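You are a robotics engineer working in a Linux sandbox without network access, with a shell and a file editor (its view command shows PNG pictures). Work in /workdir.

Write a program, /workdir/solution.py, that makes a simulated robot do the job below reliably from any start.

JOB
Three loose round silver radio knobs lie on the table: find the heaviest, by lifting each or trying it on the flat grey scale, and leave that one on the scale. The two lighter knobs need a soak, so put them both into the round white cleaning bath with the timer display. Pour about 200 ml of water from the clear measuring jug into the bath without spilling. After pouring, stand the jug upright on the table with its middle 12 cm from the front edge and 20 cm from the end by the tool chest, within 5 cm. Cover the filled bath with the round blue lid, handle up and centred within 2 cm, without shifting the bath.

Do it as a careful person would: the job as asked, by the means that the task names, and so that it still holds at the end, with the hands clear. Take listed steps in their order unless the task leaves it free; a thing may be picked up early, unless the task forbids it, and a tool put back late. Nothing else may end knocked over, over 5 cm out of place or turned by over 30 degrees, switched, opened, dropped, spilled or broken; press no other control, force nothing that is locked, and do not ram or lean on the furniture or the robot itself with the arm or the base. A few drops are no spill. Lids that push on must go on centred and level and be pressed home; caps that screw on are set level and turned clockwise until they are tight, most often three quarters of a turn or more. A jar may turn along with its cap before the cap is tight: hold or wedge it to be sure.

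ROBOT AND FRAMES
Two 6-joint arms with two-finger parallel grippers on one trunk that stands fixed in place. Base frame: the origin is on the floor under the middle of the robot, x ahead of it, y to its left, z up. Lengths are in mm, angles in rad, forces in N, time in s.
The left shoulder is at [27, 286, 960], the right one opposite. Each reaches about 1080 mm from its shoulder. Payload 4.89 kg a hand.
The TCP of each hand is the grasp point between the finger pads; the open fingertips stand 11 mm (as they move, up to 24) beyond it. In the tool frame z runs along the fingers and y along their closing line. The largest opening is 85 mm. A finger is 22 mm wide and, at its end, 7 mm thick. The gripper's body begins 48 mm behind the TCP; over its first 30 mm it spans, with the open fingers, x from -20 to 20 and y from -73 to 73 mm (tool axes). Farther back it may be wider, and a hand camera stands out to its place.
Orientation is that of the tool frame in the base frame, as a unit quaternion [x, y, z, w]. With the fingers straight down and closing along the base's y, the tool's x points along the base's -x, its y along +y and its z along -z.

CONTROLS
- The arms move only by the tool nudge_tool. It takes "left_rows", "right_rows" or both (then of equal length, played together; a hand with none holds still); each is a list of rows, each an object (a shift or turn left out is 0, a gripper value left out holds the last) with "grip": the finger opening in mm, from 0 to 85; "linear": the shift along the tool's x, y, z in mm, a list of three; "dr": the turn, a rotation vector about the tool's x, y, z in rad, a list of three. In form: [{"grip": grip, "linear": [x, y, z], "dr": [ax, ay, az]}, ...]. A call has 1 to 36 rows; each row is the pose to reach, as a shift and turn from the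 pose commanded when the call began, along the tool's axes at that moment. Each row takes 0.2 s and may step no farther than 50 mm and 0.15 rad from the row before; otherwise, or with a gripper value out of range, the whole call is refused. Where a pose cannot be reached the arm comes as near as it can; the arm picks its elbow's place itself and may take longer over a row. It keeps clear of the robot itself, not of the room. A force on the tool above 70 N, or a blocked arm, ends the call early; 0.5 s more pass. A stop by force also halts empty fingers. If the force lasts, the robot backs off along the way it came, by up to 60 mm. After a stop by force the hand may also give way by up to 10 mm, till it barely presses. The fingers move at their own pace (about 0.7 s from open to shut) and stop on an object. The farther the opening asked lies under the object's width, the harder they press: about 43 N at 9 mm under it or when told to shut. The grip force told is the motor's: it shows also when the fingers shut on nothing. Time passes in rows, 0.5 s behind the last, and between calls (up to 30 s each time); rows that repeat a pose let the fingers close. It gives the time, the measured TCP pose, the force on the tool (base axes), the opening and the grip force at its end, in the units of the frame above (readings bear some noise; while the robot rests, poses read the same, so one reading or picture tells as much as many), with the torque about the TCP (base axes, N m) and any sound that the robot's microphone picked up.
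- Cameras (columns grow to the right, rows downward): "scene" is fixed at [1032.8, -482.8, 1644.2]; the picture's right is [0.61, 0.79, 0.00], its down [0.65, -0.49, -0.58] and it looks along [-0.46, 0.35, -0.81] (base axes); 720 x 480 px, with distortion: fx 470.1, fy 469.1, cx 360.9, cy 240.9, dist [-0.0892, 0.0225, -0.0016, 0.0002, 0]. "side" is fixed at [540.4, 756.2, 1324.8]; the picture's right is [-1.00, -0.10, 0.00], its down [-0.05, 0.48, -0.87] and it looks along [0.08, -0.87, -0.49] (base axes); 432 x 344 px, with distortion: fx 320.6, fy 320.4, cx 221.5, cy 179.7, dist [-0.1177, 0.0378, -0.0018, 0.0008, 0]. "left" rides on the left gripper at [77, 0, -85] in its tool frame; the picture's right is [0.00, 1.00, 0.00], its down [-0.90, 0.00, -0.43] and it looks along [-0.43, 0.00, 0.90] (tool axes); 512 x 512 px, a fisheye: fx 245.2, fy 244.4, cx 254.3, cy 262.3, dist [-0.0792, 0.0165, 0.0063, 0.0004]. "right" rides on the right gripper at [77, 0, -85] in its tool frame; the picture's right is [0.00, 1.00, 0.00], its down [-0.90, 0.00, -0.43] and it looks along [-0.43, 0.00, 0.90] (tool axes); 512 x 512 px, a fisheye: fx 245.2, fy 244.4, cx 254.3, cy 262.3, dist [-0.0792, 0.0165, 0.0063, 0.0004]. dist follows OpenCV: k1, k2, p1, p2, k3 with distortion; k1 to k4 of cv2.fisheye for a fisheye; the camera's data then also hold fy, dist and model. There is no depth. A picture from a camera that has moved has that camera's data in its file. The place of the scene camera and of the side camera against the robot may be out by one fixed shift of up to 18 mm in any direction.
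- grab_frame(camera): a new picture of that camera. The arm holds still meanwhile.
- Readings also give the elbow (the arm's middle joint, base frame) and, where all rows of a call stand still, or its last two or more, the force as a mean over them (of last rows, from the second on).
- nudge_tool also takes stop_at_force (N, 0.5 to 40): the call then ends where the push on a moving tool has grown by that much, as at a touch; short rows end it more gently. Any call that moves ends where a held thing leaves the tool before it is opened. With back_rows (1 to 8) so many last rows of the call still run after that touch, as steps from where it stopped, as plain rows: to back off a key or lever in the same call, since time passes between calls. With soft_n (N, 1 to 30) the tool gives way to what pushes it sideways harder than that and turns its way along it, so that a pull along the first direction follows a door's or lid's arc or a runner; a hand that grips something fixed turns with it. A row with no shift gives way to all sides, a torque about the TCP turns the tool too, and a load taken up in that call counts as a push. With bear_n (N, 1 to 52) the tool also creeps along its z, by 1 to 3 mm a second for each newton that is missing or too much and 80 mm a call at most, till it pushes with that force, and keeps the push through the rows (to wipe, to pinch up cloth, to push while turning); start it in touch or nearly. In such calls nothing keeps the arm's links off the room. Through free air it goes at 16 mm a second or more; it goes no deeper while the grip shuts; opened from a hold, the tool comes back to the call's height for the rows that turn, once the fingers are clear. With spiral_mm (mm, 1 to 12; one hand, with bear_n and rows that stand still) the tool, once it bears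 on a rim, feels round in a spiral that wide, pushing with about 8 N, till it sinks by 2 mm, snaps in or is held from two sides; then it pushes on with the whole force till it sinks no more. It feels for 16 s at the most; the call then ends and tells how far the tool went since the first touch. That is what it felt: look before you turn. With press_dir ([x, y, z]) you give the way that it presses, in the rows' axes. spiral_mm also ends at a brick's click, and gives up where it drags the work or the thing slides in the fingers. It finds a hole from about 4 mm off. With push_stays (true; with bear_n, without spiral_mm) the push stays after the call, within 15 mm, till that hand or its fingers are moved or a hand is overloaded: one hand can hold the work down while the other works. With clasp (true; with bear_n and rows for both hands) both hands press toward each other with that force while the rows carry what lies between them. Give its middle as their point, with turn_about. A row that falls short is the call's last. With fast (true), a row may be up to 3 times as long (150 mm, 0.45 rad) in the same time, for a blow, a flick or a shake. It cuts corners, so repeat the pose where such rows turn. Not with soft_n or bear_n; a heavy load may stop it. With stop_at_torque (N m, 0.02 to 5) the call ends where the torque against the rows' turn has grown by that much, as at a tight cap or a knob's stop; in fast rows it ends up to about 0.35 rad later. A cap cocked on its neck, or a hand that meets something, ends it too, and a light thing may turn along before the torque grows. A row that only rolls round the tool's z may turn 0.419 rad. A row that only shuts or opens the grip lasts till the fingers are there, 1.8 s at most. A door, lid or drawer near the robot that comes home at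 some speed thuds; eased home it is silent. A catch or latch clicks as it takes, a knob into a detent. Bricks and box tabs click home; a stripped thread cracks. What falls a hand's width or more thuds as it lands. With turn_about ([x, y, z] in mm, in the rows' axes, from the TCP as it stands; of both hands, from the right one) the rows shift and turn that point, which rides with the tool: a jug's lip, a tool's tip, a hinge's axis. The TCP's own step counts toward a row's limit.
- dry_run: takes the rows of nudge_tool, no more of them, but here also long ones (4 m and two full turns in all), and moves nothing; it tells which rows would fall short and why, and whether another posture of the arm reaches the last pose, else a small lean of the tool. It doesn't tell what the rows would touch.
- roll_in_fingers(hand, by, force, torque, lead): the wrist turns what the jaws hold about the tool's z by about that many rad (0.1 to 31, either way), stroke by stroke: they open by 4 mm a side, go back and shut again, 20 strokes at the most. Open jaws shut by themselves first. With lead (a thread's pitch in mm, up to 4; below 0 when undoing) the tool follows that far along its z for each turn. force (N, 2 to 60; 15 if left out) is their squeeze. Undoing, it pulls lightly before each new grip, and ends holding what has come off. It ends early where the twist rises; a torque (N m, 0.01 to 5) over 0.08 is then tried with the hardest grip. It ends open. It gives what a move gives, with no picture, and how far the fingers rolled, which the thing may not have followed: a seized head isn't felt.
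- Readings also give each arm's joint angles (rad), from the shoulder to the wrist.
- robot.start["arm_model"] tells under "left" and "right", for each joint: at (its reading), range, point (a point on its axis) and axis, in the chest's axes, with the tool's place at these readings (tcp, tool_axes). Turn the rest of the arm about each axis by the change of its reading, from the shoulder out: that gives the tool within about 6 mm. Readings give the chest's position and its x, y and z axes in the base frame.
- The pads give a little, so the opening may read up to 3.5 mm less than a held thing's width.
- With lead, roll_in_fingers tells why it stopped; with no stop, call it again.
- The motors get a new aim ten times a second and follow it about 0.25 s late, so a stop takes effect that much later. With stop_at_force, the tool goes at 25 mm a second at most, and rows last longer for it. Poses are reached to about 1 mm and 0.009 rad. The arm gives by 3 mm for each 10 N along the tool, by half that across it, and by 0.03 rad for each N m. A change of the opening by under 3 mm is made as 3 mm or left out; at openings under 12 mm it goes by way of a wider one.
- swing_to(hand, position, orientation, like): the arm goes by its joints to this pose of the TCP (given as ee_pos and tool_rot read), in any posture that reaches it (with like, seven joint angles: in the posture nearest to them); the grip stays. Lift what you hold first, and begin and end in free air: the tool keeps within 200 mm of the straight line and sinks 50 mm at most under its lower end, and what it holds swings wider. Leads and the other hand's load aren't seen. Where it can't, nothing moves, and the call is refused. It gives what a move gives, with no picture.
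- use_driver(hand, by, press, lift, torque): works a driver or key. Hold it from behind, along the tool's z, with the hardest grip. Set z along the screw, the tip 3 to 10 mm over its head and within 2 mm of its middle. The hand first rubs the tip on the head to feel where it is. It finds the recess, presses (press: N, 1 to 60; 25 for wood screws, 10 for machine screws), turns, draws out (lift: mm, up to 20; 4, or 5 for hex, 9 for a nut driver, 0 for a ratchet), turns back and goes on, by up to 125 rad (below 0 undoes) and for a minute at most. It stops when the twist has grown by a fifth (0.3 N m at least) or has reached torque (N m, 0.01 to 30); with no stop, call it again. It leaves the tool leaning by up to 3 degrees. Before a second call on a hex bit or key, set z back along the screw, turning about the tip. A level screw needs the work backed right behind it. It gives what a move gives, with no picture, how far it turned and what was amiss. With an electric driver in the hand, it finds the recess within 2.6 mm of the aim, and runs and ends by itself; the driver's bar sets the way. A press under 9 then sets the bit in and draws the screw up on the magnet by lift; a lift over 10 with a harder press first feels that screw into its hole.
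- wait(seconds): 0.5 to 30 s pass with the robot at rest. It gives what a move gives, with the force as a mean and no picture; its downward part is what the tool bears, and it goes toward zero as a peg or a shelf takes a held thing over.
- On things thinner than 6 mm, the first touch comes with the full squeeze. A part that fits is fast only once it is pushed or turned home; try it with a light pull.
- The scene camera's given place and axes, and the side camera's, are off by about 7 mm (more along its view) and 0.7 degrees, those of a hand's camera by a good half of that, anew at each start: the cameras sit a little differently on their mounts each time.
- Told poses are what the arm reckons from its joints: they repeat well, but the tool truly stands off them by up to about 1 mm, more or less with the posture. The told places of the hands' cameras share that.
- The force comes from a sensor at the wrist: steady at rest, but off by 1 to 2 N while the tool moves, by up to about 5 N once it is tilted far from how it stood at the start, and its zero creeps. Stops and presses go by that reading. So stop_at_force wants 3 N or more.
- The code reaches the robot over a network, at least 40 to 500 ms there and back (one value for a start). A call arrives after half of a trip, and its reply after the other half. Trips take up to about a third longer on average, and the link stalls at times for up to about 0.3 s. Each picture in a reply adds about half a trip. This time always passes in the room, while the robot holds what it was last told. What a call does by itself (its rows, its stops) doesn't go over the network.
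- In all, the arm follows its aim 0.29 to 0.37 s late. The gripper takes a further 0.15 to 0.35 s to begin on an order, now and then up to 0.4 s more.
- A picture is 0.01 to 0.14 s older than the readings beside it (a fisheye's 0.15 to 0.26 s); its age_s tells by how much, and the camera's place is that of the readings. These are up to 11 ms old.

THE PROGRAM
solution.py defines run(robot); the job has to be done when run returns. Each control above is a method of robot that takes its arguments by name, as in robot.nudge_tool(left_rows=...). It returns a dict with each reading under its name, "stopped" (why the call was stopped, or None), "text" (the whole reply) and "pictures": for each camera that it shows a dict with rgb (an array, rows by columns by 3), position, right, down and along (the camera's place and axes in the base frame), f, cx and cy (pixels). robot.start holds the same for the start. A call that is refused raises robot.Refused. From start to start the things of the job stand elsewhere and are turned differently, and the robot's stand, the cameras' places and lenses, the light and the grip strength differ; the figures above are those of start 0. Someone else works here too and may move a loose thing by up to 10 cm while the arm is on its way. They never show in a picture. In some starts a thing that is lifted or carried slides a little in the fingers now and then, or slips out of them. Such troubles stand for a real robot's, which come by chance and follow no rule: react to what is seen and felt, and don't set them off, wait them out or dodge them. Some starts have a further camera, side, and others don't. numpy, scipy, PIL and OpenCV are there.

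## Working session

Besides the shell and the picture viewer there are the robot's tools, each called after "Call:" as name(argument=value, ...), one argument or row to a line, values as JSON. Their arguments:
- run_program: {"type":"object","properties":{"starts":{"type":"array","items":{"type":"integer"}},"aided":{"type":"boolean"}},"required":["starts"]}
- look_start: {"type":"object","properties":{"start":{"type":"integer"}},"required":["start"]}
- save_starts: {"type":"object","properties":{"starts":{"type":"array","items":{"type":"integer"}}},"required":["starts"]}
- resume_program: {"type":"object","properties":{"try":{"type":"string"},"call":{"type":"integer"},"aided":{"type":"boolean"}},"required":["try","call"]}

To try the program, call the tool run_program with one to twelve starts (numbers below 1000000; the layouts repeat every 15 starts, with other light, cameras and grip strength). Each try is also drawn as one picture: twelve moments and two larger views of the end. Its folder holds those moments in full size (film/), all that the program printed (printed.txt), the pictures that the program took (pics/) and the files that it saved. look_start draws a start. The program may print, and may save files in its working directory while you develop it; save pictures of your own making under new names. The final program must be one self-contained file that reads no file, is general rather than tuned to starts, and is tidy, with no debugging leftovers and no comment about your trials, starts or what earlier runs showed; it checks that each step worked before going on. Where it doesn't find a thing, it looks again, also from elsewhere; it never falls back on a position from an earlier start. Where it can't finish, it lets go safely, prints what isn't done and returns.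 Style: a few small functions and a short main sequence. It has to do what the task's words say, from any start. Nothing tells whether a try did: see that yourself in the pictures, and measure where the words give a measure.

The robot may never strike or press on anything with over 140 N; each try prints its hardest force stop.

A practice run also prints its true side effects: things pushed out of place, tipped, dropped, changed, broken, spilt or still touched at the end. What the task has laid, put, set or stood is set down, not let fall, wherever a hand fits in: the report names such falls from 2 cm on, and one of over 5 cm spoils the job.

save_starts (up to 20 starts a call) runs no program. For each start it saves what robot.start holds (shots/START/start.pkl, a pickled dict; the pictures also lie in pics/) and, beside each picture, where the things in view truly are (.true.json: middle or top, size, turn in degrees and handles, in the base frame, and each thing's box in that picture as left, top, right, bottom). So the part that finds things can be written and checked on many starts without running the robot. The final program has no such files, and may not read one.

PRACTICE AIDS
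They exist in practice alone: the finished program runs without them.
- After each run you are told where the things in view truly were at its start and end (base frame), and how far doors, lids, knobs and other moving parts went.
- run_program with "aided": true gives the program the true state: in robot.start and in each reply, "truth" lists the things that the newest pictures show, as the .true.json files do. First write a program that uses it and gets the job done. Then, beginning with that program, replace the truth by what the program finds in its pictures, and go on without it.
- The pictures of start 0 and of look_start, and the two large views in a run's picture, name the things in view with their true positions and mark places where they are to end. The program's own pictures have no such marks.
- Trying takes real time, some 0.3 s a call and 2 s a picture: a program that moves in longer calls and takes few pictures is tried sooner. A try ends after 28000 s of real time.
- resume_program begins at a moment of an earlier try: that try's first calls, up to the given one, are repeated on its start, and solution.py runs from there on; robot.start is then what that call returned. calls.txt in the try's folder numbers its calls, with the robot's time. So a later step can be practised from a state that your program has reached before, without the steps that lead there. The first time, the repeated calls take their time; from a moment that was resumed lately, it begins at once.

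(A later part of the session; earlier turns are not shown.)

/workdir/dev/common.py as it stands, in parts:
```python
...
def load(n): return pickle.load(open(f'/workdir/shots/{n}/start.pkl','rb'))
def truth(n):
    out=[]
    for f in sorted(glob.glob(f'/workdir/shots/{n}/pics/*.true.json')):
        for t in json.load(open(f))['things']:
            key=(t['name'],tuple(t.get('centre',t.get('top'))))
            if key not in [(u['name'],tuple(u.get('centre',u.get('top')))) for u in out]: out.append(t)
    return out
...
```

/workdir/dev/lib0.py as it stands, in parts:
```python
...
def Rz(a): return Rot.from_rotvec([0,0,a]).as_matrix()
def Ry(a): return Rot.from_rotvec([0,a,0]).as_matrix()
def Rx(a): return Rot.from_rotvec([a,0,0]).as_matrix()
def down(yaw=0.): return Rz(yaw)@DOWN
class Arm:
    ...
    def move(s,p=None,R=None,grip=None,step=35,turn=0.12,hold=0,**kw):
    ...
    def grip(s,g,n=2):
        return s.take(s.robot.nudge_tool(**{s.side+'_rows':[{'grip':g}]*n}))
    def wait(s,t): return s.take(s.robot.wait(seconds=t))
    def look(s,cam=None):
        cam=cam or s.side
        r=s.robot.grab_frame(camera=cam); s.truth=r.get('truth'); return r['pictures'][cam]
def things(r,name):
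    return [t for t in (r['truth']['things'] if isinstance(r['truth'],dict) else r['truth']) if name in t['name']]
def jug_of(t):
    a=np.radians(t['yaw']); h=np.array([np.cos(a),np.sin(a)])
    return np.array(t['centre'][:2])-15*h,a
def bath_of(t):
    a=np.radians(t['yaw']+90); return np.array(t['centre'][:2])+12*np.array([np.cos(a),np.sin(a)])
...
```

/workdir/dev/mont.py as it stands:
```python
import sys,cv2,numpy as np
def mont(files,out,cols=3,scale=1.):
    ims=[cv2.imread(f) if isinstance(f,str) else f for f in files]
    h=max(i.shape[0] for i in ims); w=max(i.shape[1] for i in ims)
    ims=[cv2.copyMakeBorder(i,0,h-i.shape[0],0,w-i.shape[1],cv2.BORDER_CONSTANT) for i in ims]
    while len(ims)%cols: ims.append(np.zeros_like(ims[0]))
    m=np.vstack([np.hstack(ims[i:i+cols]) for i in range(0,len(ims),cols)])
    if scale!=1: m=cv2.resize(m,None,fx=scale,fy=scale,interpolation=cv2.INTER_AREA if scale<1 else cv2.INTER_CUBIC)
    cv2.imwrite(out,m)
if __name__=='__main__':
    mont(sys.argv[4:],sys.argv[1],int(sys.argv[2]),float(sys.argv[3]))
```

```bash
cd /workdir; for s in 8 11; do sed -E "s/'size'.*145.0\], //; s/, 'foot_top.*//; s/'//g" runs/004_start$s/printed.txt | grep -vE "^(set|off|grip)" | head -34; done
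```

```text
--- 60 90
at 11.0 [-0.03, -4.74, 1.12] [ 0.19 -0.01  0.05] 60.0 0.1 {centre: [460.0, -255.0, 812.0], yaw: -90.0, tilt: 0
up 16.6 [0.25, -4.06, -3.68] [-0.22 -0.1  -0.02] 21.6 32.0 {centre: [460.0, -262.0, 828.0], yaw: -90.0, tilt: 18
15s 32.3 [0.28, -3.96, -3.31] [-0.08 -0.07  0.  ] 21.6 31.2 {centre: [460.0, -262.0, 828.0], yaw: -90.0, tilt: 18
up 35.8 [0.06, -3.94, -4.29] [-0.24 -0.04  0.01] 21.6 31.7 {centre: [460.0, -268.0, 847.0], yaw: -90.0, tilt: 27
dn 38.9 [0.35, -6.52, 5.63] [ 0.41 -0.1  -0.05] 21.6 31.8 {centre: [461.0, -263.0, 829.0], yaw: -90.0, tilt: 19
up 42.0 [-0.04, -4.32, -5.17] [-0.07  0.01  0.02] 21.6 31.8 {centre: [459.0, -268.0, 844.0], yaw: -89.0, tilt: 28
dn 45.1 [0.93, -6.92, 5.46] [0.34 0.03 0.12] 21.6 32.4 {centre: [460.0, -263.0, 829.0], yaw: -90.0, tilt: 19
--- 45 100
at 56.6 [0.51, -3.91, 1.11] [0.25 0.02 0.06] 60.0 0.0 {centre: [460.0, -255.0, 812.0], yaw: -90.0, tilt: 0
up 62.0 [0.27, -3.06, -4.01] [0.07 0.15 0.14] 21.6 31.8 {centre: [460.0, -265.0, 828.0], yaw: -89.0, tilt: 18
15s 77.6 [0.67, -2.79, -3.25] [ 0.12 -0.01  0.01] 21.6 31.8 {centre: [460.0, -266.0, 828.0], yaw: -89.0, tilt: 18
up 81.0 [0.68, -3.43, -4.98] [-0.06  0.02  0.08] 21.6 32.7 {centre: [459.0, -276.0, 844.0], yaw: -89.0, tilt: 30
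dn 84.1 [0.59, -5.38, 5.16] [0.35 0.04 0.08] 21.6 31.7 {centre: [461.0, -266.0, 829.0], yaw: -90.0, tilt: 19
up 87.2 [0.58, -2.97, -4.84] [-0.13  0.04  0.05] 21.6 31.7 {centre: [460.0, -276.0, 842.0], yaw: -89.0, tilt: 30
dn 90.5 [0.78, -6.22, 5.31] [0.46 0.01 0.07] 21.6 31.8 {centre: [460.0, -267.0, 829.0], yaw: -90.0, tilt: 19
--- 45 125
at 101.5 [1.4, -3.6, 0.88] [0.24 0.09 0.17] 60.0 0.1 {centre: [460.0, -257.0, 812.0], yaw: -90.0, tilt: 0
up 107.0 [0.71, -3.58, -4.58] [-0.04  0.03  0.05] 21.6 31.8 {centre: [460.0, -277.0, 829.0], yaw: -90.0, tilt: 19
15s 122.7 [0.75, -3.57, -4.38] [-0.02  0.05  0.06] 21.6 31.5 {centre: [460.0, -277.0, 829.0], yaw: -90.0, tilt: 20
up 126.0 [0.85, -3.43, -4.7] [-0.11  0.02  0.07] 21.6 31.5 {centre: [460.0, -277.0, 859.0], yaw: -90.0, tilt: 20
dn 129.3 [0.87, -3.44, -2.86] [-0.11  0.05  0.09] 21.6 32.3 {centre: [462.0, -278.0, 830.0], yaw: -90.0, tilt: 20
up 132.4 [0.64, -3.51, -5.33] [-0.02  0.06  0.04] 21.6 31.7 {centre: [460.0, -278.0, 858.0], yaw: -90.0, tilt: 21
dn 135.6 [1.13, -4.7, -0.46] [0.07 0.07 0.12] 21.6 31.7 {centre: [461.0, -277.0, 830.0], yaw: -90.0, tilt: 20
--- 25 110
at 145.0 [0.77, -2.18, 0.67] [0.21 0.05 0.05] 60.4 0.1 {centre: [464.0, -293.0, 812.0], yaw: -84.0, tilt: 0
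up 150.5 [0.9, -1.75, -3.11] [0.15 0.13 0.02] 22.0 32.1 {centre: [466.0, -302.0, 828.0], yaw: -84.0, tilt: 18
15s 166.2 [0.89, -1.82, -2.9] [0.16 0.11 0.02] 22.0 32.0 {centre: [466.0, -302.0, 828.0], yaw: -84.0, tilt: 18
up 169.5 [1.21, -1.79, -3.69] [0.07 0.11 0.05] 22.0 30.9 {centre: [469.0, -321.0, 836.0], yaw: -85.0, tilt: 38
dn 172.6 [1.19, -3.78, 2.32] [0.25 0.05 0.01] 22.0 32.2 {centre: [466.0, -304.0, 829.0], yaw: -84.0, tilt: 19
up 175.7 [0.44, -1.84, -4.67] [0.07 0.03 0.  ] 22.0 31.8 {centre: [468.0, -319.0, 836.0], yaw: -84.0, tilt: 37
dn 178.8 [1.41, -4.16, 2.5] [0.19 0.12 0.04] 22.0 31.9 {centre: [467.0, -303.0, 829.0], yaw: -85.0, tilt: 19
--- 80 80
at 191.1 [-0.47, -5.93, 0.8] [ 0.04 -0.09 -0.11] 60.4 0.1 {centre: [465.0, -293.0, 812.0], yaw: -84.0, tilt: 0
--- 60 90
at 10.6 [-3.06, 0.57, 1.01] [-0.11 -0.31 -0.29] 60.4 0.0 {centre: [410.0, -255.0, 812.0], yaw: -90.0, tilt: 0
up 15.9 [-3.82, 0.81, -4.35] [-0.29 -0.34 -0.37] 21.6 22.6 {centre: [411.0, -261.0, 828.0], yaw: -90.0, tilt: 18
15s 31.6 [-3.78, 0.84, -3.91] [-0.23 -0.35 -0.37] 21.6 22.9 {centre: [411.0, -261.0, 828.0], yaw: -90.0, tilt: 18
up 34.9 [-2.99, 0.79, -5.43] [-0.35 -0.31 -0.28] 21.6 22.7 {centre: [409.0, -271.0, 841.0], yaw: -89.0, tilt: 33
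dn 37.9 [-3.36, -1.57, 4.58] [ 0.21 -0.32 -0.32] 21.6 22.9 {centre: [410.0, -262.0, 829.0], yaw: -90.0, tilt: 20
up 40.9 [-2.85, 1.02, -5.6] [-0.36 -0.32 -0.3 ] 21.6 22.8 {centre: [409.0, -268.0, 840.0], yaw: -90.0, tilt: 32
dn 43.8 [-3.37, -1.28, 4.65] [ 0.11 -0.31 -0.31] 21.6 23.1 {centre: [410.0, -263.0, 829.0], yaw: -90.0, tilt: 20
--- 45 100
at 55.0 [-2.22, 0.12, 1.16] [-0.11 -0.31 -0.13] 60.4 0.1 {centre: [410.0, -255.0, 812.0], yaw: -90.0, tilt: 0
up 60.1 [-2.08, -0.1, -3.07] [-0.25 -0.3  -0.16] 21.6 22.3 {centre: [410.0, -262.0, 828.0], yaw: -90.0, tilt: 18
15s 75.7 [-2.03, -0.18, -1.9] [ 0.04 -0.28 -0.15] 21.6 23.2 {centre: [410.0, -261.0, 828.0], yaw: -90.0, tilt: 18
up 78.9 [-1.83, 0.3, -5.59] [-0.25 -0.28 -0.11] 21.6 23.0 {centre: [411.0, -278.0, 836.0], yaw: -90.0, tilt: 37
dn 81.8 [-2.22, -2.36, 5.21] [-0.01 -0.24 -0.1 ] 21.6 22.5 {centre: [410.0, -264.0, 829.0], yaw: -90.0, tilt: 20
up 84.8 [-1.84, 0.13, -4.87] [-0.31 -0.26 -0.11] 21.6 22.9 {centre: [410.0, -276.0, 836.0], yaw: -90.0, tilt: 36
dn 87.8 [-2.3, -1.41, 1.85] [ 0.13 -0.36 -0.17] 21.6 23.7 {centre: [410.0, -263.0, 829.0], yaw: -90.0, tilt: 19
--- 45 125
at 98.2 [-2.0, 0.06, 1.15] [-0.07 -0.31 -0.13] 60.4 0.1 {centre: [410.0, -255.0, 812.0], yaw: -90.0, tilt: 0
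up 103.1 [-2.41, -0.41, -4.69] [-0.23 -0.37 -0.2 ] 21.6 22.8 {centre: [410.0, -274.0, 829.0], yaw: -90.0, tilt: 19
15s 118.7 [-2.42, -0.45, -4.47] [-0.18 -0.33 -0.17] 21.6 23.0 {centre: [410.0, -274.0, 829.0], yaw: -90.0, tilt: 19
up 122.2 [-2.24, 0.21, -5.74] [-0.27 -0.32 -0.17] 21.6 23.5 {centre: [411.0, -279.0, 856.0], yaw: -90.0, tilt: 23
dn 125.3 [-2.94, -3.21, 9.3] [ 0.19 -0.33 -0.19] 21.6 23.1 {centre: [411.0, -278.0, 830.0], yaw: -90.0, tilt: 21
up 128.3 [-2.15, 0.09, -5.34] [-0.28 -0.31 -0.14] 21.6 22.9 {centre: [409.0, -278.0, 851.0], yaw: -90.0, tilt: 24
dn 131.3 [-3.25, -4.34, 9.71] [ 0.33 -0.31 -0.17] 21.6 22.1 {centre: [410.0, -280.0, 831.0], yaw: -90.0, tilt: 22
--- 25 110
at 142.3 [-1.16, -0.89, 0.87] [ 0.1  -0.21 -0.01] 60.4 0.2 {centre: [410.0, -255.0, 812.0], yaw: -90.0, tilt: 0
up 147.6 [-0.92, 0.57, -2.89] [ 0.01 -0.16  0.  ] 22.0 22.6 {centre: [410.0, -263.0, 828.0], yaw: -90.0, tilt: 18
15s 163.2 [-0.88, 0.43, -2.53] [ 0.03 -0.16 -0.01] 22.0 22.5 {centre: [410.0, -263.0, 828.0], yaw: -90.0, tilt: 18
up 166.4 [-1.23, -0.16, -3.12] [ 0.   -0.21 -0.02] 22.0 22.6 {centre: [411.0, -285.0, 836.0], yaw: -90.0, tilt: 39
dn 169.3 [-1.02, -1.46, 0.84] [ 0.05 -0.22 -0.03] 22.0 22.9 {centre: [410.0, -265.0, 829.0], yaw: -90.0, tilt: 19
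up 172.4 [-1.44, 0.1, -3.21] [-0.01 -0.24 -0.05] 22.0 23.7 {centre: [411.0, -284.0, 836.0], yaw: -90.0, tilt: 39
dn 175.3 [-0.64, -1.93, 3.01] [-0.04 -0.23 -0.04] 22.0 22.8 {centre: [410.0, -267.0, 829.0], yaw: -90.0, tilt: 20
--- 80 80
at 187.4 [-4.21, 1.99, 0.96] [-0.14 -0.24 -0.52] 60.8 0.2 {centre: [410.0, -255.0, 812.0], yaw: -90.0, tilt: 0
```

```bash
cd /workdir; cat >> dev/common.py <<'E'
def ray(c,px):
    K=np.array([[c['f'],0,c['cx']],[0,c['fy'],c['cy']],[0,0,1.]])
    p=np.array(px,float).reshape(-1,1,2)
    u=(cv2.fisheye.undistortPoints(p,K,c['dist']) if c['model']=='fisheye' else cv2.undistortPoints(p,K,c['dist'])).reshape(-1,2)
    d=u[:,:1]*c['right']+u[:,1:]*c['down']+c['along']; return d/np.linalg.norm(d,axis=1)[:,None]
def onz(c,px,z):
    d=ray(c,px); return c['position']+d*((z-c['position'][2])/d[:,2:])
def corner(n):
    t=[t for t in truth(n) if t['name']=='table end'][0]['top']; return np.array([t[0]-110,t[1]-190,0])
def tri(obs):
    A=np.zeros((3,3)); b=np.zeros(3)
    for n,cam,px in obs:
        c=load(n)['pictures'][cam]; d=ray(c,px)[0]; M=np.eye(3)-np.outer(d,d); A+=M; b+=M@(c['position']-corner(n))
    return np.linalg.solve(A,b).round()
E
python3 -c "
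import sys; sys.path.insert(0,'/workdir/dev')
from common import *
print('chest top near corner',tri([(5,'scene',(195,156)),(7,'scene',(197,158)),(9,'scene',(102,370)),(13,'scene',(575,293)),(2,'scene',(322,93))]))
print('lamp ball',tri([(5,'scene',(131,378)),(7,'scene',(130,316)),(2,'scene',(54,49)),(8,'scene',(43,51)),(14,'scene',(177,283))]))
print('cabinet low front corner',tri([(2,'scene',(212,34)),(8,'scene',(212,61)),(14,'scene',(47,85))]))
c=load(4)['pictures']['scene']
print('station top',tri([(4,'scene',(575,311)),(0,'scene',(590,364)),(12,'scene',(566,326))]))
print(onz(c,[(575,311),(635,348),(612,394),(550,353)],835)-corner(4))
print('table far',onz(load(1)['pictures']['scene'],[(660,145),(719,285)],740)-corner(1))
print('beam',tri([(0,'scene',(108,232)),(4,'scene',(104,286)),(12,'scene',(87,312)),(3,'scene',(368,104)),(5,'scene',(415,135))]), corner(0))
"

```

```text
chest top near corner [ 461. -146.  977.]
lamp ball [ 625.  536. 1341.]
cabinet low front corner [ 815. -290. 1111.]
station top [680. 408. 845.]
[[686.31293556 435.26365836 835.        ]
 [823.30258033 433.73438556 835.        ]
 [818.09781505 312.4429619  835.        ]
 [682.49215769 314.6296016  835.        ]]
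table far [[925.49264919 647.12917927 740.        ]
 [937.78942486 288.45567748 740.        ]]
beam [-194. -177.  777.] [ 370. -370.    0.]
```

```bash
cd /workdir; cat > dev/kin.py <<'E'
import sys; sys.path.insert(0,'/workdir/dev')
from common import *
from lib0 import *
M=load(0)['arm_model']['right']; J=[0,1,3,4,5,6]
PT=np.array(M['point'])[J]+[0,0,960]; AX=np.array(M['axis'])[J]; AT=np.array(M['at'])[J]; RG=np.array(M['range'])[J]
def rod(w): return cv2.Rodrigues(np.asarray(w,float))[0]
def fk(q):
    R=np.eye(3); t=np.zeros(3); P=[];A=[]
    for p,a,d in zip(PT,AX,q-AT):
        P.append(R@p+t); A.append(R@a); S=rod(a*d); t=t+R@(p-S@p); R=R@S
    return R@(np.array(M['tcp'])+[0,0,960])+t,R@np.array(M['tool_axes']).T,np.array(P),np.array(A)
def ik(p,R,q):
    q=q.copy()
    for i in range(40):
        x,Q,P,A=fk(q); e=np.r_[(p-x)/300,cv2.Rodrigues(R@Q.T)[0].ravel()]
        if abs(e).max()<1e-4: return q
        Jm=np.vstack([np.cross(A,x-P).T/300,A.T]); d=np.linalg.solve(Jm.T@Jm+1e-4*np.eye(6),Jm.T@e); q+=d*min(1,.4/abs(d).max())
    return None
def pour_pose(bath,az,th,flip,lean,back=25,up=40):
    Rj=Rz(az)@Ry(-th); tip=np.array([*bath,860+up])+Rz(az)@[back,0,0]
    G=Rx(-lean)@down(-np.pi/2+np.pi*flip)
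    return tip+Rj@(np.array([78,0,115])-[-70,0,143]),Rj@G
if __name__=='__main__':
  for n,lean in [(1,.2),(1,.1),(3,0),(6,0)]:
    b=bath_of([t for t in truth(n) if 'ultra' in t['name']][0]); rad=np.arctan2(b[1]+420,b[0]-60)
    print('start',n,b.round(),np.hypot(b[0]-60,b[1]+420).round(),lean)
    for flip in(0,1):
      for da in (90,75,60,45,30,15,0,-30,-60,-90):
        az=rad+np.radians(da); q=AT.copy(); q[5]=(rad-.14-(az-np.pi/2+np.pi*flip)+np.pi)%(2*np.pi)-np.pi; q[:4]=[rad-.14,.8,.9,1.7]
        qs=[];ws=[]
        for th,back,up in [(0,100,60),(20,80,60),(40,50,55),(50,30,45),(60,25,35),(70,25,30),(80,25,25)]:
            q=ik(*pour_pose(b,az,np.radians(th),flip,lean,back,up),q)
            if q is None: break
            qs.append(q); ws.append(fk(q)[2][3]-corner(n))
        if q is None: print(' ',flip,da,'fail at',th); continue
        qs=np.array(qs); print(' ',flip,da,'min',qs.min(0)[2:].round(2),'max',qs.max(0)[3:].round(2),'w1 end',ws[-1].round())
E
python3 dev/kin.py
```

```text
start 1 [ 942. -186.] 913.0 0.2
  0 90 min [ 0.34  0.91  0.21 -0.68] max [1.81 1.6  0.13] w1 end [ 476.  -99. 1127.]
  0 75 fail at 0
  0 60 fail at 0
  0 45 fail at 0
  0 30 fail at 0
  0 15 fail at 0
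  0 0 fail at 0
  0 -30 fail at 0
  0 -60 fail at 0
  0 -90 fail at 0
  1 90 min [0.34 0.91 0.21 2.46] max [1.82 1.6  3.27] w1 end [ 476.  -99. 1126.]
  1 75 fail at 0
  1 60 fail at 0
  1 45 fail at 0
  1 30 fail at 0
  1 15 fail at 0
  1 0 fail at 0
  1 -30 fail at 0
  1 -60 fail at 0
  1 -90 fail at 0
start 1 [ 942. -186.] 913.0 0.1
  0 90 fail at 0
  0 75 fail at 0
  0 60 fail at 0
  0 45 fail at 0
  0 30 fail at 0
  0 15 fail at 0
  0 0 fail at 0
  0 -30 fail at 0
  0 -60 fail at 0
  0 -90 fail at 0
  1 90 fail at 0
  1 75 fail at 0
  1 60 fail at 0
  1 45 fail at 0
  1 30 fail at 0
  1 15 fail at 0
  1 0 fail at 0
  1 -30 fail at 0
  1 -60 fail at 0
  1 -90 fail at 0
start 3 [ 795. -320.] 742.0 0
  0 90 min [ 0.92  0.64  0.43 -1.17] max [1.9  1.57 0.15] w1 end [ 424. -171. 1159.]
  0 75 min [ 0.81  1.31  0.23 -0.69] max [2.   1.57 0.39] w1 end [ 346. -160. 1131.]
  0 60 min [0.39 1.56 0.21 0.43] max [2.89 1.57 0.62] w1 end [ 301. -148. 1012.]
  0 45 fail at 0
  0 30 fail at 0
  0 15 fail at 0
  0 0 fail at 0
  0 -30 fail at 0
  0 -60 min [0.39 1.56 1.57 1.87] max [3.5  2.6  2.28] w1 end [362.  96. 974.]
  0 -90 min [1.12 1.84 1.57 2.65] max [2.11 2.96 3.34] w1 end [ 378.  117. 1087.]
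  1 90 min [0.92 0.64 0.43 1.97] max [1.9  1.57 3.29] w1 end [ 424. -171. 1159.]
  1 75 min [ 0.81  1.31  0.23 -3.83] max [ 2.    1.57 -2.75] w1 end [ 346. -160. 1131.]
  1 60 min [ 0.4   1.56  0.21 -2.71] max [ 2.89  1.57 -2.53] w1 end [ 300. -148. 1012.]
  1 45 fail at 0
  1 30 fail at 0
  1 15 fail at 0
  1 0 fail at 0
  1 -30 fail at 0
  1 -60 min [ 0.39  1.56  1.57 -1.27] max [ 3.5   2.6  -0.86] w1 end [362.  96. 974.]
  1 -90 min [ 1.12  1.84  1.57 -0.49] max [2.11 2.96 0.2 ] w1 end [ 378.  117. 1087.]
start 6 [ 771. -303.] 721.0 0
  0 90 min [ 1.02  0.67  0.44 -1.18] max [1.94 1.57 0.15] w1 end [ 407. -155. 1159.]
  0 75 min [ 0.93  1.29  0.23 -0.73] max [2.03 1.57 0.39] w1 end [ 330. -147. 1134.]
  0 60 min [0.6  1.66 0.2  0.41] max [2.87 1.57 0.62] w1 end [ 279. -134. 1017.]
  0 45 fail at 0
  0 30 fail at 0
  0 15 fail at 0
  0 0 fail at 0
  0 -30 fail at 0
  0 -60 min [0.6  1.66 1.57 1.87] max [3.54 2.6  2.27] w1 end [338. 110. 974.]
  0 -90 min [1.21 1.87 1.57 2.63] max [2.15 2.96 3.35] w1 end [ 354.  131. 1088.]
  1 90 min [1.02 0.67 0.44 1.96] max [1.94 1.57 3.3 ] w1 end [ 407. -155. 1159.]
  1 75 min [ 0.93  1.29  0.23 -3.88] max [ 2.03  1.57 -2.75] w1 end [ 330. -147. 1134.]
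  1 60 min [ 0.6   1.66  0.2  -2.73] max [ 2.87  1.57 -2.52] w1 end [ 279. -134. 1017.]
  1 45 fail at 0
  1 30 fail at 0
  1 15 fail at 0
  1 0 fail at 0
  1 -30 fail at 0
  1 -60 min [ 0.6   1.66  1.57 -1.27] max [ 3.54  2.6  -0.87] w1 end [338. 110. 974.]
  1 -90 min [ 1.21  1.87  1.57 -0.51] max [2.15 2.96 0.2 ] w1 end [ 354.  131. 1088.]
```

```bash
cd /workdir; cat > dev/k2.py <<'E'
from kin import *
def vol(th,lip=-70,r0=48,r1=58,z0=3):
    z=np.linspace(z0,145,300); r=r0+(r1-r0)*(z-z0)/(145-z0)
    x=np.clip((lip+(145-z)/np.tan(th))/r,-1,1)
    return np.trapezoid(r*r*(np.pi/2+np.arcsin(x)+x*np.sqrt(1-x*x)),z)/1000
for t in range(35,90,5): print(t,round(vol(np.radians(t))),round(vol(np.radians(t),-58)))
for n in (1,3):
    b=bath_of([t for t in truth(n) if 'ultra' in t['name']][0]); rad=np.arctan2(b[1]+420,b[0]-60)
    for da in (45,30,15,0,-15,-30,-45):
        az=rad+np.radians(da); out=[]
        for th,back,up in [(0,-200,160),(30,-120,130),(40,-70,110),(45,-20,70),(45,0,60),(50,0,55),(55,10,50),(60,15,40),(70,25,30),(80,25,25)]:
            q=AT.copy(); q[5]=1.5; q[:4]=[rad-.14,.8,.9,1.7+np.radians(th)]
            q=ik(*pour_pose(b,az,np.radians(th),0,0,back,up),q)
            out.append(None if q is None else (round(float(q[2]),2),round(float(q[4]),1)))
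        print(n,da,out)
E
cd dev; python3 k2.py
```

```text
35 778 858
40 692 785
45 595 703
50 484 610
55 363 500
60 252 385
65 158 280
70 81 186
75 27 106
80 1 43
85 0 3
1 45 [(0.18, 1.6), (0.57, 1.1), (0.6, 1.0), (0.53, 0.9), (0.4, 0.9), (0.56, 0.9), (0.61, 0.8), (0.68, 0.7), (0.75, 0.6), (0.75, 0.5)]
1 30 [(0.33, 1.6), (0.7, 1.2), (0.7, 1.1), (0.58, 1.1), (0.43, 1.1), (0.59, 1.0), (0.65, 1.0), (0.72, 0.9), (0.8, 0.9), (0.86, 0.8)]
1 15 [(0.4, 1.6), (0.77, 1.3), (0.75, 1.3), (0.61, 1.3), (0.44, 1.3), (0.61, 1.2), (0.67, 1.2), (0.75, 1.2), (0.85, 1.1), (0.94, 1.1)]
1 0 [(0.43, 1.6), (0.79, 1.5), (0.76, 1.5), (0.61, 1.5), (0.43, 1.5), (0.61, 1.4), (0.67, 1.4), (0.75, 1.4), (0.86, 1.4), (0.97, 1.4)]
1 -15 [(0.4, 1.6), (0.76, 1.6), (0.74, 1.7), (0.58, 1.7), (0.41, 1.7), (0.59, 1.7), (0.65, 1.7), (0.73, 1.7), (0.83, 1.7), (0.93, 1.7)]
1 -30 [(0.34, 1.6), (0.69, 1.8), (0.68, 1.8), (0.54, 1.9), (0.38, 1.8), (0.55, 1.9), (0.6, 1.9), (0.67, 1.9), (0.76, 2.0), (0.83, 2.0)]
1 -45 [(0.18, 1.6), (0.57, 1.9), (0.57, 2.0), (0.47, 2.0), (0.33, 2.0), (0.48, 2.1), (0.53, 2.1), (0.59, 2.2), (0.64, 2.2), (0.66, 2.3)]
3 45 [(1.29, 1.6), (1.4, 1.1), (1.43, 1.0), (1.42, 0.9), (1.38, 0.9), (1.44, 0.8), (1.47, 0.8), (1.5, 0.7), (1.55, 0.6), (1.55, 0.4)]
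3 30 [(1.32, 1.6), (1.47, 1.2), (1.48, 1.1), (1.44, 1.1), (1.39, 1.1), (1.46, 1.0), (1.48, 1.0), (1.53, 0.9), (1.57, 0.8), (1.61, 0.7)]
3 15 [(1.34, 1.6), (1.51, 1.3), (1.51, 1.3), (1.45, 1.2), (1.39, 1.2), (1.46, 1.2), (1.49, 1.2), (1.54, 1.1), (1.6, 1.1), (1.66, 1.0)]
3 0 [(1.35, 1.6), (1.52, 1.5), (1.52, 1.4), (1.45, 1.4), (1.39, 1.4), (1.46, 1.4), (1.49, 1.4), (1.54, 1.4), (1.6, 1.4), (1.67, 1.3)]
3 -15 [(1.34, 1.6), (1.51, 1.6), (1.5, 1.6), (1.44, 1.6), (1.38, 1.6), (1.45, 1.6), (1.48, 1.6), (1.52, 1.7), (1.58, 1.7), (1.65, 1.7)]
3 -30 [(1.32, 1.6), (1.47, 1.8), (1.47, 1.8), (1.42, 1.8), (1.37, 1.8), (1.43, 1.9), (1.46, 1.9), (1.49, 1.9), (1.54, 2.0), (1.58, 2.0)]
3 -45 [(1.29, 1.6), (1.41, 1.9), (1.42, 2.0), (1.39, 2.0), (1.35, 2.0), (1.4, 2.1), (1.42, 2.1), (1.45, 2.2), (1.48, 2.2), (1.49, 2.3)]
```

```bash
cd /workdir; cat > dev/e4.py <<'E'
GRIP=np.array([78,0,112.]); TIP=np.array([-70,0,143.])
def run(robot):
    R=Arm(robot,'right'); L=Arm(robot,'left')
    st=robot.start
    L.move([430,520,1150],down())
    bath=bath_of(things(st,'ultrasonic')[0]); pan=np.array(things(st,'pan')[0]['top'])
    def js(tag):
        t=things(R.r,'jug'); t=t[0] if t else {}
        print(tag,R.r['time'],R.r.get('right_mean force'),R.t,R.w,R.gf,R.p,[v for k,v in t.items() if k not in('name','size')],R.r['stopped'] and R.r['stopped'][:60], [l for l in R.r['text'].split('\n') if 'sound' in l or 'hear' in l])
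    R.wait(.5)
    for k in range(2):
        jug,ja=jug_of(things(R.r,'jug')[0])
        s=1 if np.sin(ja)<0 else -1
        G=down(s*np.pi/2); Q=Rz(ja)@G; p=np.array([*jug,740])+Rz(ja)@GRIP
        R.move(p+[0,0,80],Q,grip=75); R.look(); R.move(p,Q,step=20,hold=3); js('at')
        if np.linalg.norm(jug_of(things(R.r,'jug')[0])[0]-jug)<5: break
        R.move(p+[0,0,80],Q)
    R.look()
    R.grip(0); js('grip')
    R.move(p+[0,0,60],Q,step=15,hold=3); js('up'); R.look()
    ps=pan+Rz(ja)@GRIP
    def weigh():
        R.move(ps+[0,0,45],Q); R.move(ps+[0,0,12],Q); R.wait(1); js('over scale')
        R.move(ps+[0,0,-1],Q,step=3); R.grip(70); R.wait(1); js('on scale'); R.look()
    weigh()
    R.grip(0); R.move(ps+[0,0,45],Q,step=15); R.wait(1); js('up')
    az=np.arctan2(bath[1]+420,bath[0]-60)-.2
    def pp(th,back,up):
        Rj=Rz(az)@Ry(-np.radians(th))
        return np.array([*bath,860+up])+Rz(az)@[back,0,0]+Rj@(GRIP-TIP),Rj@G
    R.move(ps+[0,0,130],Q)
    R.move(*pp(0,-200,170),step=25,turn=.1); R.wait(1); js('0'); R.look()
    R.move(*pp(40,-40,130),step=20,turn=.07); R.wait(1); js('40')
    R.move(*pp(45,10,70),step=15); R.wait(1); js('45'); R.look(); R.look('scene')
    for i in range(4):
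        R.move(*pp(42,10,70)); R.move(*pp(45,10,70),turn=.02); R.wait(1); js('45 again')
    for th in range(48,68,2):
        R.move(*pp(th,15,np.interp(th,[45,60,70],[60,40,30])),turn=.02,hold=2); js(f'{th}')
        for t in (.5,.5,1,2): R.wait(t); print('    ',R.r['time'],R.r['right_mean force'])
        if th in(60,): R.look(); R.look('scene')
    R.move(*pp(42,10,70),turn=.06); R.move(*pp(45,10,70),turn=.02); R.wait(1); js('45 after'); R.look(); R.look('scene')
    R.move(*pp(40,-40,130),step=20); R.move(*pp(0,-200,170),step=20,turn=.08); R.wait(1); js('0'); R.look()
    R.move(ps+[0,0,130],Q); weigh()
    R.move(ps+[0,0,100],Q)
E
cat dev/lib0.py dev/e4.py > solution.py
```

```text
(no output)
```

Call:
run_program(
  starts=[11],
  aided=true,
)

```text
start 11: the program ran to its end; ended at 170 s after 111 calls; force stops 0; side effects: none; picture: runs/005_start11/film.png
truly, at the start (base frame, mm): pulled tuning knob middle [565.0, 42.0, 749.0], turned 127.0 degrees; parts scale pan top [463.0, 220.0, 758.0], turned -90.0 degrees; pulled tone knob middle [703.0, -117.0, 749.0], turned -152.0 degrees; ultrasonic bath middle [803.0, -246.0, 800.0], turned -91.0 degrees; pulled tone knob middle [563.0, -169.0, 749.0], turned 102.0 degrees; water jug middle [410.0, -255.0, 812.0], turned -90.0 degrees; table end top [430.0, -180.0, 740.0], turned -90.0 degrees; bath lid middle [430.0, 20.0, 756.0], turned -90.0 degrees; bath start button middle [710.0, -279.0, 774.0], slid to -0.0 (shut 0.0, open 2.0); sponge middle [570.0, -270.0, 756.0]
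truly, at the end (base frame, mm): pulled tuning knob middle [565.0, 42.0, 749.0], turned 127.0 degrees; parts scale pan top [463.0, 220.0, 758.0], turned -90.0 degrees; pulled tone knob middle [703.0, -117.0, 749.0], turned -152.0 degrees; ultrasonic bath middle [803.0, -246.0, 800.0], turned -91.0 degrees; pulled tone knob middle [563.0, -169.0, 749.0], turned 102.0 degrees; water jug middle [465.0, 204.0, 830.0], turned -90.0 degrees; table end top [430.0, -180.0, 740.0], turned -90.0 degrees; bath lid middle [430.0, 20.0, 756.0], turned -90.0 degrees; parts scale middle [445.0, 220.0, 749.0], turned -90.0 degrees; parts scale tare button middle [359.0, 165.0, 759.0], slid to -0.0 (shut 0.0, open 2.0); sorting tray middle [628.0, 215.0, 750.0], turned -90.0 degrees; tuner circuit board middle [730.0, 25.0, 749.0], turned -82.0 degrees; dial cord pulley middle [597.0, 465.0, 756.0], turned to 0.0 degrees (shut 0.0, open 360.0); three pulley bracket middle [605.0, 462.0, 753.0], turned -90.0 degrees; dial cord pulley middle [607.0, 483.0, 744.0], turned to -0.0 degrees (shut 0.0, open 360.0); soldering iron rest middle [840.0, 120.0, 766.0], turned -10.0 degrees
truly, parts that move: bath start button slides from 0 (shut) to 2 (open) mm: -0 at the start, -0 to -0 on the way, -0 at the end; dial cord pulley turns from 0 (shut) to 360 (open) degrees: 0 at the start, 0 to 0 on the way, 0 at the end; dial cord pulley turns from 0 (shut) to 360 (open) degrees: -0 at the start, -0 to -0 on the way, -0 at the end; parts scale tare button slides from 0 (shut) to 2 (open) mm: -0 at the start, -0 to -0 on the way, -0 at the end; soldering station heat knob turns from 0 (shut) to 270 (open) degrees: 0 at the start, 0 to 0 on the way, 0 at the end; soldering station power button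 slides from 0 (shut) to 2 (open) mm: -0 at the start, -0 to -0 on the way, -0 at the end; dial cord pulley turns from 0 (shut) to 360 (open) degrees: 0 at the start, 0 to 0 on the way, 0 at the end
93.0 [-3.17, 2.95, -7.36]
     95.6 [-3.19, 2.95, -7.33]
56 97.2 [-3.15, 3.94, -6.11] [-0.32 -0.37 -0.47] 48.8 22.9 [ 938.4 -243.6 1010.7] [[941.0, -244.0, 936.0], 1.0, 58, [824.0, 1048.0], [[978.0, -243.0, 1008.0]]] None []
     98.2 [-3.02, 3.88, -6.03]
     99.3 [-3.02, 3.88, -6.0]
     101.0 [-3.01, 3.88, -5.95]
     103.6 [-3.04, 3.87, -5.9]
58 105.1 [-3.3, 3.47, -5.93] [-0.28 -0.37 -0.44] 48.8 22.4 [ 934.8 -243.  1011.4] [[940.0, -243.0, 937.0], 1.0, 60, [825.0, 1048.0], [[974.0, -242.0, 1010.0]]] None []
     106.2 [-3.26, 3.42, -5.82]
     107.3 [-3.25, 3.42, -5.74]
     108.9 [-3.28, 3.42, -5.68]
     111.6 [-3.27, 3.4, -5.6]
60 113.2 [-3.75, 4.14, -5.4] [-0.31 -0.4  -0.56] 48.8 23.1 [ 930.5 -243.5 1012.8] [[938.0, -244.0, 939.0], 2.0, 62, [828.0, 1050.0], [[970.0, -243.0, 1013.0]]] None []
     114.3 [-3.74, 4.26, -5.38]
     115.4 [-3.76, 4.28, -5.32]
     117.0 [-3.73, 4.27, -5.24]
     119.6 [-3.72, 4.32, -5.17]
62 121.5 [-3.61, 4.05, -5.62] [-0.28 -0.46 -0.55] 48.8 22.5 [ 927.3 -242.8 1013.6] [[938.0, -243.0, 940.0], 1.0, 64, [830.0, 1050.0], [[967.0, -242.0, 1015.0]]] None []
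     122.6 [-3.6, 4.02, -5.66]
     123.7 [-3.59, 4.01, -5.57]
     125.3 [-3.59, 4.01, -5.55]
     127.9 [-3.58, 4.02, -5.48]
64 129.5 [-3.59, 4.17, -5.0] [-0.28 -0.38 -0.55] 48.8 22.0 [ 922.2 -243.3 1016.3] [[935.0, -243.0, 943.0], 1.0, 66, [834.0, 1052.0], [[961.0, -242.0, 1019.0]]] None []
     130.6 [-3.53, 4.17, -4.9]
     131.7 [-3.53, 4.16, -4.84]
     133.3 [-3.53, 4.19, -4.77]
     135.9 [-3.52, 4.18, -4.76]
66 137.5 [-4.12, 4.09, -4.85] [-0.26 -0.43 -0.55] 48.8 22.6 [ 918.8 -243.5 1016.2] [[934.0, -244.0, 943.0], 2.0, 68, [835.0, 1051.0], [[958.0, -243.0, 1020.0]]] None []
     138.6 [-4.2, 3.92, -4.97]
     139.7 [-4.17, 3.92, -4.91]
     141.3 [-4.16, 3.92, -4.87]
     143.9 [-4.14, 3.89, -4.82]
45 after 149.1 [-2.8, 2.38, -3.95] [-0.22 -0.43 -0.24] 48.8 22.3 [ 951.6 -242.5 1012.6] [[939.0, -243.0, 939.0], 2.0, 46, [826.0, 1052.0], [[990.0, -241.0, 1002.0]]] None []
0 155.2 [0.3, 0.33, -2.95] [-0.04 -0.19  0.01] 48.8 22.2 [ 763.3 -248.   999. ] [[703.0, -250.0, 955.0], 1.0, 2, [879.0, 1031.0], [[783.0, -248.0, 965.0]]] None []
over scale 163.2 [-0.06, -0.52, -2.86] [-0.14  0.    0.  ] 48.8 22.6 [463.4 142.2 882. ] [[464.0, 203.0, 838.0], -90.0, 2, [763.0, 913.0], [[464.0, 123.0, 848.0]]] None []
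on scale 168.8 [0.17, -0.34, 0.42] [0.06 0.   0.01] 70.4 0.1 [464.2 141.7 872.8] [[465.0, 204.0, 830.0], -90.0, 0, [758.0, 903.0], [[465.0, 123.0, 838.0]]] None []
```

```bash
cd /workdir; head -60 runs/005_start11/printed.txt | cut -c1-200
```

```text
at 9.3 [0.39, -0.1, 0.47] [0.   0.02 0.  ] 75.2 0.1 [ 410.1 -317.8  851.9] [[410.0, -255.0, 812.0], -90.0, 0, [740.0, 885.0], [[410.0, -335.0, 820.0]]] None []
grip 11.9 [-0.42, 1.1, 0.89] [-0.1  -0.1   0.02] 49.6 23.2 [ 409.9 -317.2  852.6] [[410.0, -256.0, 813.0], -90.0, 0, [740.0, 885.0], [[410.0, -336.0, 820.0]]] None []
up 14.1 [-0.57, 0.19, -4.49] [-0.34 -0.08 -0.01] 48.8 21.3 [ 410.5 -318.9  911.1] [[411.0, -258.0, 869.0], -90.0, 2, [794.0, 944.0], [[411.0, -338.0, 878.0]]] None []
over scale 20.6 [-0.43, 0.59, -4.14] [-0.44 -0.08 -0.01] 48.8 21.3 [462.6 141.6 882.4] [[463.0, 202.0, 840.0], -90.0, 2, [764.0, 915.0], [[463.0, 122.0, 849.0]]] None []
on scale 25.9 [-0.31, 0.37, 0.35] [-0.06 -0.06  0.  ] 70.8 0.1 [464.2 142.5 872.2] [[464.0, 204.0, 830.0], -90.0, 0, [758.0, 903.0], [[464.0, 123.0, 838.0]]] None []
up 31.1 [-0.34, 0.28, -5.44] [-0.43 -0.04 -0.02] 48.8 22.2 [461.9 142.8 911.4] [[462.0, 202.0, 867.0], -90.0, 3, [789.0, 944.0], [[462.0, 123.0, 878.0]]] None []
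0 38.9 [-0.3, 0.69, -4.71] [-0.1  -0.43  0.  ] 48.8 22.7 [ 761.6 -248.6  996.7] [[701.0, -249.0, 953.0], 1.0, 2, [877.0, 1029.0], [[781.0, -248.0, 963.0]]] None []
40 43.5 [-2.57, 2.02, -6.55] [-0.21 -0.51 -0.19] 48.8 22.8 [ 908.3 -242.7 1060.9] [[890.0, -244.0, 989.0], 2.0, 41, [877.0, 1101.0], [[945.0, -242.0, 1047.0]]] None []
45 46.9 [-2.62, 2.96, -6.65] [-0.3  -0.44 -0.31] 48.8 22.6 [ 951.9 -242.9 1012.5] [[940.0, -243.0, 939.0], 1.0, 47, [826.0, 1052.0], [[990.0, -242.0, 1002.0]]] None []
45 again 51.2 [-3.16, 2.05, -6.14] [-0.22 -0.46 -0.21] 48.8 22.6 [ 952.1 -243.8 1013.3] [[940.0, -244.0, 940.0], 1.0, 47, [827.0, 1052.0], [[990.0, -243.0, 1003.0]]] None []
45 again 55.3 [-2.69, 2.05, -6.16] [-0.21 -0.42 -0.22] 48.8 22.4 [ 951.5 -242.3 1013.4] [[939.0, -243.0, 940.0], 2.0, 46, [827.0, 1053.0], [[989.0, -241.0, 1003.0]]] None []
45 again 59.4 [-2.47, 3.04, -6.48] [-0.33 -0.44 -0.35] 48.8 22.6 [ 951.4 -242.6 1013.6] [[939.0, -243.0, 940.0], 2.0, 46, [827.0, 1053.0], [[989.0, -242.0, 1003.0]]] None []
45 again 63.3 [-2.62, 2.34, -6.3] [-0.23 -0.43 -0.24] 48.8 22.2 [ 952.  -241.7 1013.6] [[940.0, -242.0, 940.0], 2.0, 47, [827.0, 1053.0], [[990.0, -241.0, 1003.0]]] None []
48 65.1 [-3.09, 2.45, -6.32] [-0.25 -0.44 -0.28] 48.8 22.9 [ 952.5 -243.  1004.9] [[944.0, -243.0, 931.0], 1.0, 49, [818.0, 1044.0], [[991.0, -242.0, 997.0]]] None []
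     66.2 [-3.02, 2.56, -6.4]
     67.3 [-3.0, 2.57, -6.41]
     69.0 [-3.04, 2.59, -6.42]
     71.6 [-3.03, 2.56, -6.4]
50 73.2 [-2.67, 3.3, -6.92] [-0.3  -0.46 -0.37] 48.8 22.9 [ 948.8 -242.9 1006.8] [[943.0, -243.0, 933.0], 2.0, 52, [820.0, 1046.0], [[987.0, -242.0, 1000.0]]] None []
     74.3 [-2.63, 3.27, -7.03]
     75.4 [-2.64, 3.29, -6.99]
     77.0 [-2.64, 3.26, -7.0]
     79.6 [-2.67, 3.25, -7.0]
52 81.2 [-2.65, 3.23, -6.9] [-0.31 -0.39 -0.4 ] 48.8 22.4 [ 944.9 -242.7 1008. ] [[942.0, -242.0, 933.0], 1.0, 54, [821.0, 1046.0], [[984.0, -242.0, 1003.0]]] None []
     82.3 [-2.54, 3.19, -6.88]
     83.4 [-2.57, 3.16, -6.87]
     85.0 [-2.57, 3.19, -6.86]
     87.6 [-2.57, 3.2, -6.87]
54 89.2 [-3.2, 2.9, -7.28] [-0.26 -0.54 -0.38] 48.8 22.6 [ 941.9 -242.2 1010. ] [[942.0, -243.0, 935.0], 2.0, 56, [823.0, 1048.0], [[981.0, -241.0, 1006.0]]] None []
     90.2 [-3.17, 2.93, -7.41]
     91.3 [-3.19, 2.95, -7.39]
     93.0 [-3.17, 2.95, -7.36]
     95.6 [-3.19, 2.95, -7.33]
56 97.2 [-3.15, 3.94, -6.11] [-0.32 -0.37 -0.47] 48.8 22.9 [ 938.4 -243.6 1010.7] [[941.0, -244.0, 936.0], 1.0, 58, [824.0, 1048.0], [[978.0, -243.0, 1008.0]]] None []
     98.2 [-3.02, 3.88, -6.03]
     99.3 [-3.02, 3.88, -6.0]
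     101.0 [-3.01, 3.88, -5.95]
     103.6 [-3.04, 3.87, -5.9]
58 105.1 [-3.3, 3.47, -5.93] [-0.28 -0.37 -0.44] 48.8 22.4 [ 934.8 -243.  1011.4] [[940.0, -243.0, 937.0], 1.0, 60, [825.0, 1048.0], [[974.0, -242.0, 1010.0]]] None []
     106.2 [-3.26, 3.42, -5.82]
     107.3 [-3.25, 3.42, -5.74]
     108.9 [-3.28, 3.42, -5.68]
     111.6 [-3.27, 3.4, -5.6]
60 113.2 [-3.75, 4.14, -5.4] [-0.31 -0.4  -0.56] 48.8 23.1 [ 930.5 -243.5 1012.8] [[938.0, -244.0, 939.0], 2.0, 62, [828.0, 1050.0], [[970.0, -243.0, 1013.0]]] None []
     114.3 [-3.74, 4.26, -5.38]
     115.4 [-3.76, 4.28, -5.32]
     117.0 [-3.73, 4.27, -5.24]
     119.6 [-3.72, 4.32, -5.17]
62 121.5 [-3.61, 4.05, -5.62] [-0.28 -0.46 -0.55] 48.8 22.5 [ 927.3 -242.8 1013.6] [[938.0, -243.0, 940.0], 1.0, 64, [830.0, 1050.0], [[967.0, -242.0, 1015.0]]] None []
     122.6 [-3.6, 4.02, -5.66]
     123.7 [-3.59, 4.01, -5.57]
     125.3 [-3.59, 4.01, -5.55]
     127.9 [-3.58, 4.02, -5.48]
64 129.5 [-3.59, 4.17, -5.0] [-0.28 -0.38 -0.55] 48.8 22.0 [ 922.2 -243.3 1016.3] [[935.0, -243.0, 943.0], 1.0, 66, [834.0, 1052.0], [[961.0, -242.0, 1019.0]]] None []
     130.6 [-3.53, 4.17, -4.9]
     131.7 [-3.53, 4.16, -4.84]
     133.3 [-3.53, 4.19, -4.77]
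     135.9 [-3.52, 4.18, -4.76]
66 137.5 [-4.12, 4.09, -4.85] [-0.26 -0.43 -0.55] 48.8 22.6 [ 918.8 -243.5 1016.2] [[934.0, -244.0, 943.0], 2.0, 68, [835.0, 1051.0], [[958.0, -243.0, 1020.0]]] None []
     138.6 [-4.2, 3.92, -4.97]
```

```bash
cd /workdir; P=runs/005_start11/pics; F=($(ls $P/*.png | grep -v /000)); echo ${F[@]} | sed "s#$P/##g"; R=($(ls $P/*right.png | grep -v /000)); python3 dev/mont.py dev/m.png 3 1 ${R[0]} ${R[@]:2:8}; python3 - <<'E'
import sys; sys.path.insert(0,'/workdir/dev')
from common import *
from mont import mont
mont([cv2.imread(f)[0:340,380:720] for f in sorted(glob.glob('/workdir/runs/005_start11/pics/*scene.png'))[1:]],'/workdir/dev/m2.png',3,1.4)
E
ls -la --time-style=full-iso runs/005_start11 runs/005_start11/pics | head -30
```

```text
005_right.png 007_right.png 011_right.png 020_right.png 029_right.png 035_right.png 036_scene.png 097_right.png 098_scene.png 120_right.png 121_scene.png 125_right.png 135_right.png
runs/005_start11:
total 1448
drwxr-xr-x 4 agent agent    4096 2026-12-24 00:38:38.335084825 +0000 .
drwxr-xr-x 7 agent agent    4096 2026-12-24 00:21:12.095131811 +0000 ..
-rw-r--r-- 1 agent agent    2045 1970-01-01 00:00:00.000000000 +0000 calls.txt
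drwxr-xr-x 2 agent agent    4096 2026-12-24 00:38:38.299084827 +0000 film
-rw-r--r-- 1 agent agent 1442825 1970-01-01 00:00:00.000000000 +0000 film.png
drwxr-xr-x 2 agent agent    4096 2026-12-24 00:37:55.741549147 +0000 pics
-rw-r--r-- 1 agent agent    5787 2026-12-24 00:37:51.858285635 +0000 printed.txt
-rw-r--r-- 1 agent agent    5244 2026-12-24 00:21:12.103969461 +0000 solution.py

runs/005_start11/pics:
total 6308
drwxr-xr-x 2 agent agent   4096 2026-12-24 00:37:55.741549147 +0000 .
drwxr-xr-x 4 agent agent   4096 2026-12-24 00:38:38.335084825 +0000 ..
-rw-r--r-- 1 agent agent    271 1970-01-01 00:00:00.000000000 +0000 000_left.json
-rw-r--r-- 1 agent agent 321120 1970-01-01 00:00:00.000000000 +0000 000_left.png
-rw-r--r-- 1 agent agent    269 1970-01-01 00:00:00.000000000 +0000 000_right.json
-rw-r--r-- 1 agent agent 355782 1970-01-01 00:00:00.000000000 +0000 000_right.png
-rw-r--r-- 1 agent agent    274 1970-01-01 00:00:00.000000000 +0000 000_scene.json
-rw-r--r-- 1 agent agent 501215 1970-01-01 00:00:00.000000000 +0000 000_scene.png
-rw-r--r-- 1 agent agent    275 1970-01-01 00:00:00.000000000 +0000 000_side.json
-rw-r--r-- 1 agent agent 195963 1970-01-01 00:00:00.000000000 +0000 000_side.png
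-rw-r--r-- 1 agent agent    269 1970-01-01 00:00:00.000000000 +0000 005_right.json
-rw-r--r-- 1 agent agent 346942 1970-01-01 00:00:00.000000000 +0000 005_right.png
-rw-r--r-- 1 agent agent    267 1970-01-01 00:00:00.000000000 +0000 007_right.json
-rw-r--r-- 1 agent agent 351170 1970-01-01 00:00:00.000000000 +0000 007_right.png
-rw-r--r-- 1 agent agent    267 1970-01-01 00:00:00.000000000 +0000 011_right.json
-rw-r--r-- 1 agent agent 354213 1970-01-01 00:00:00.000000000 +0000 011_right.png
-rw-r--r-- 1 agent agent    270 1970-01-01 00:00:00.000000000 +0000 020_right.json
```

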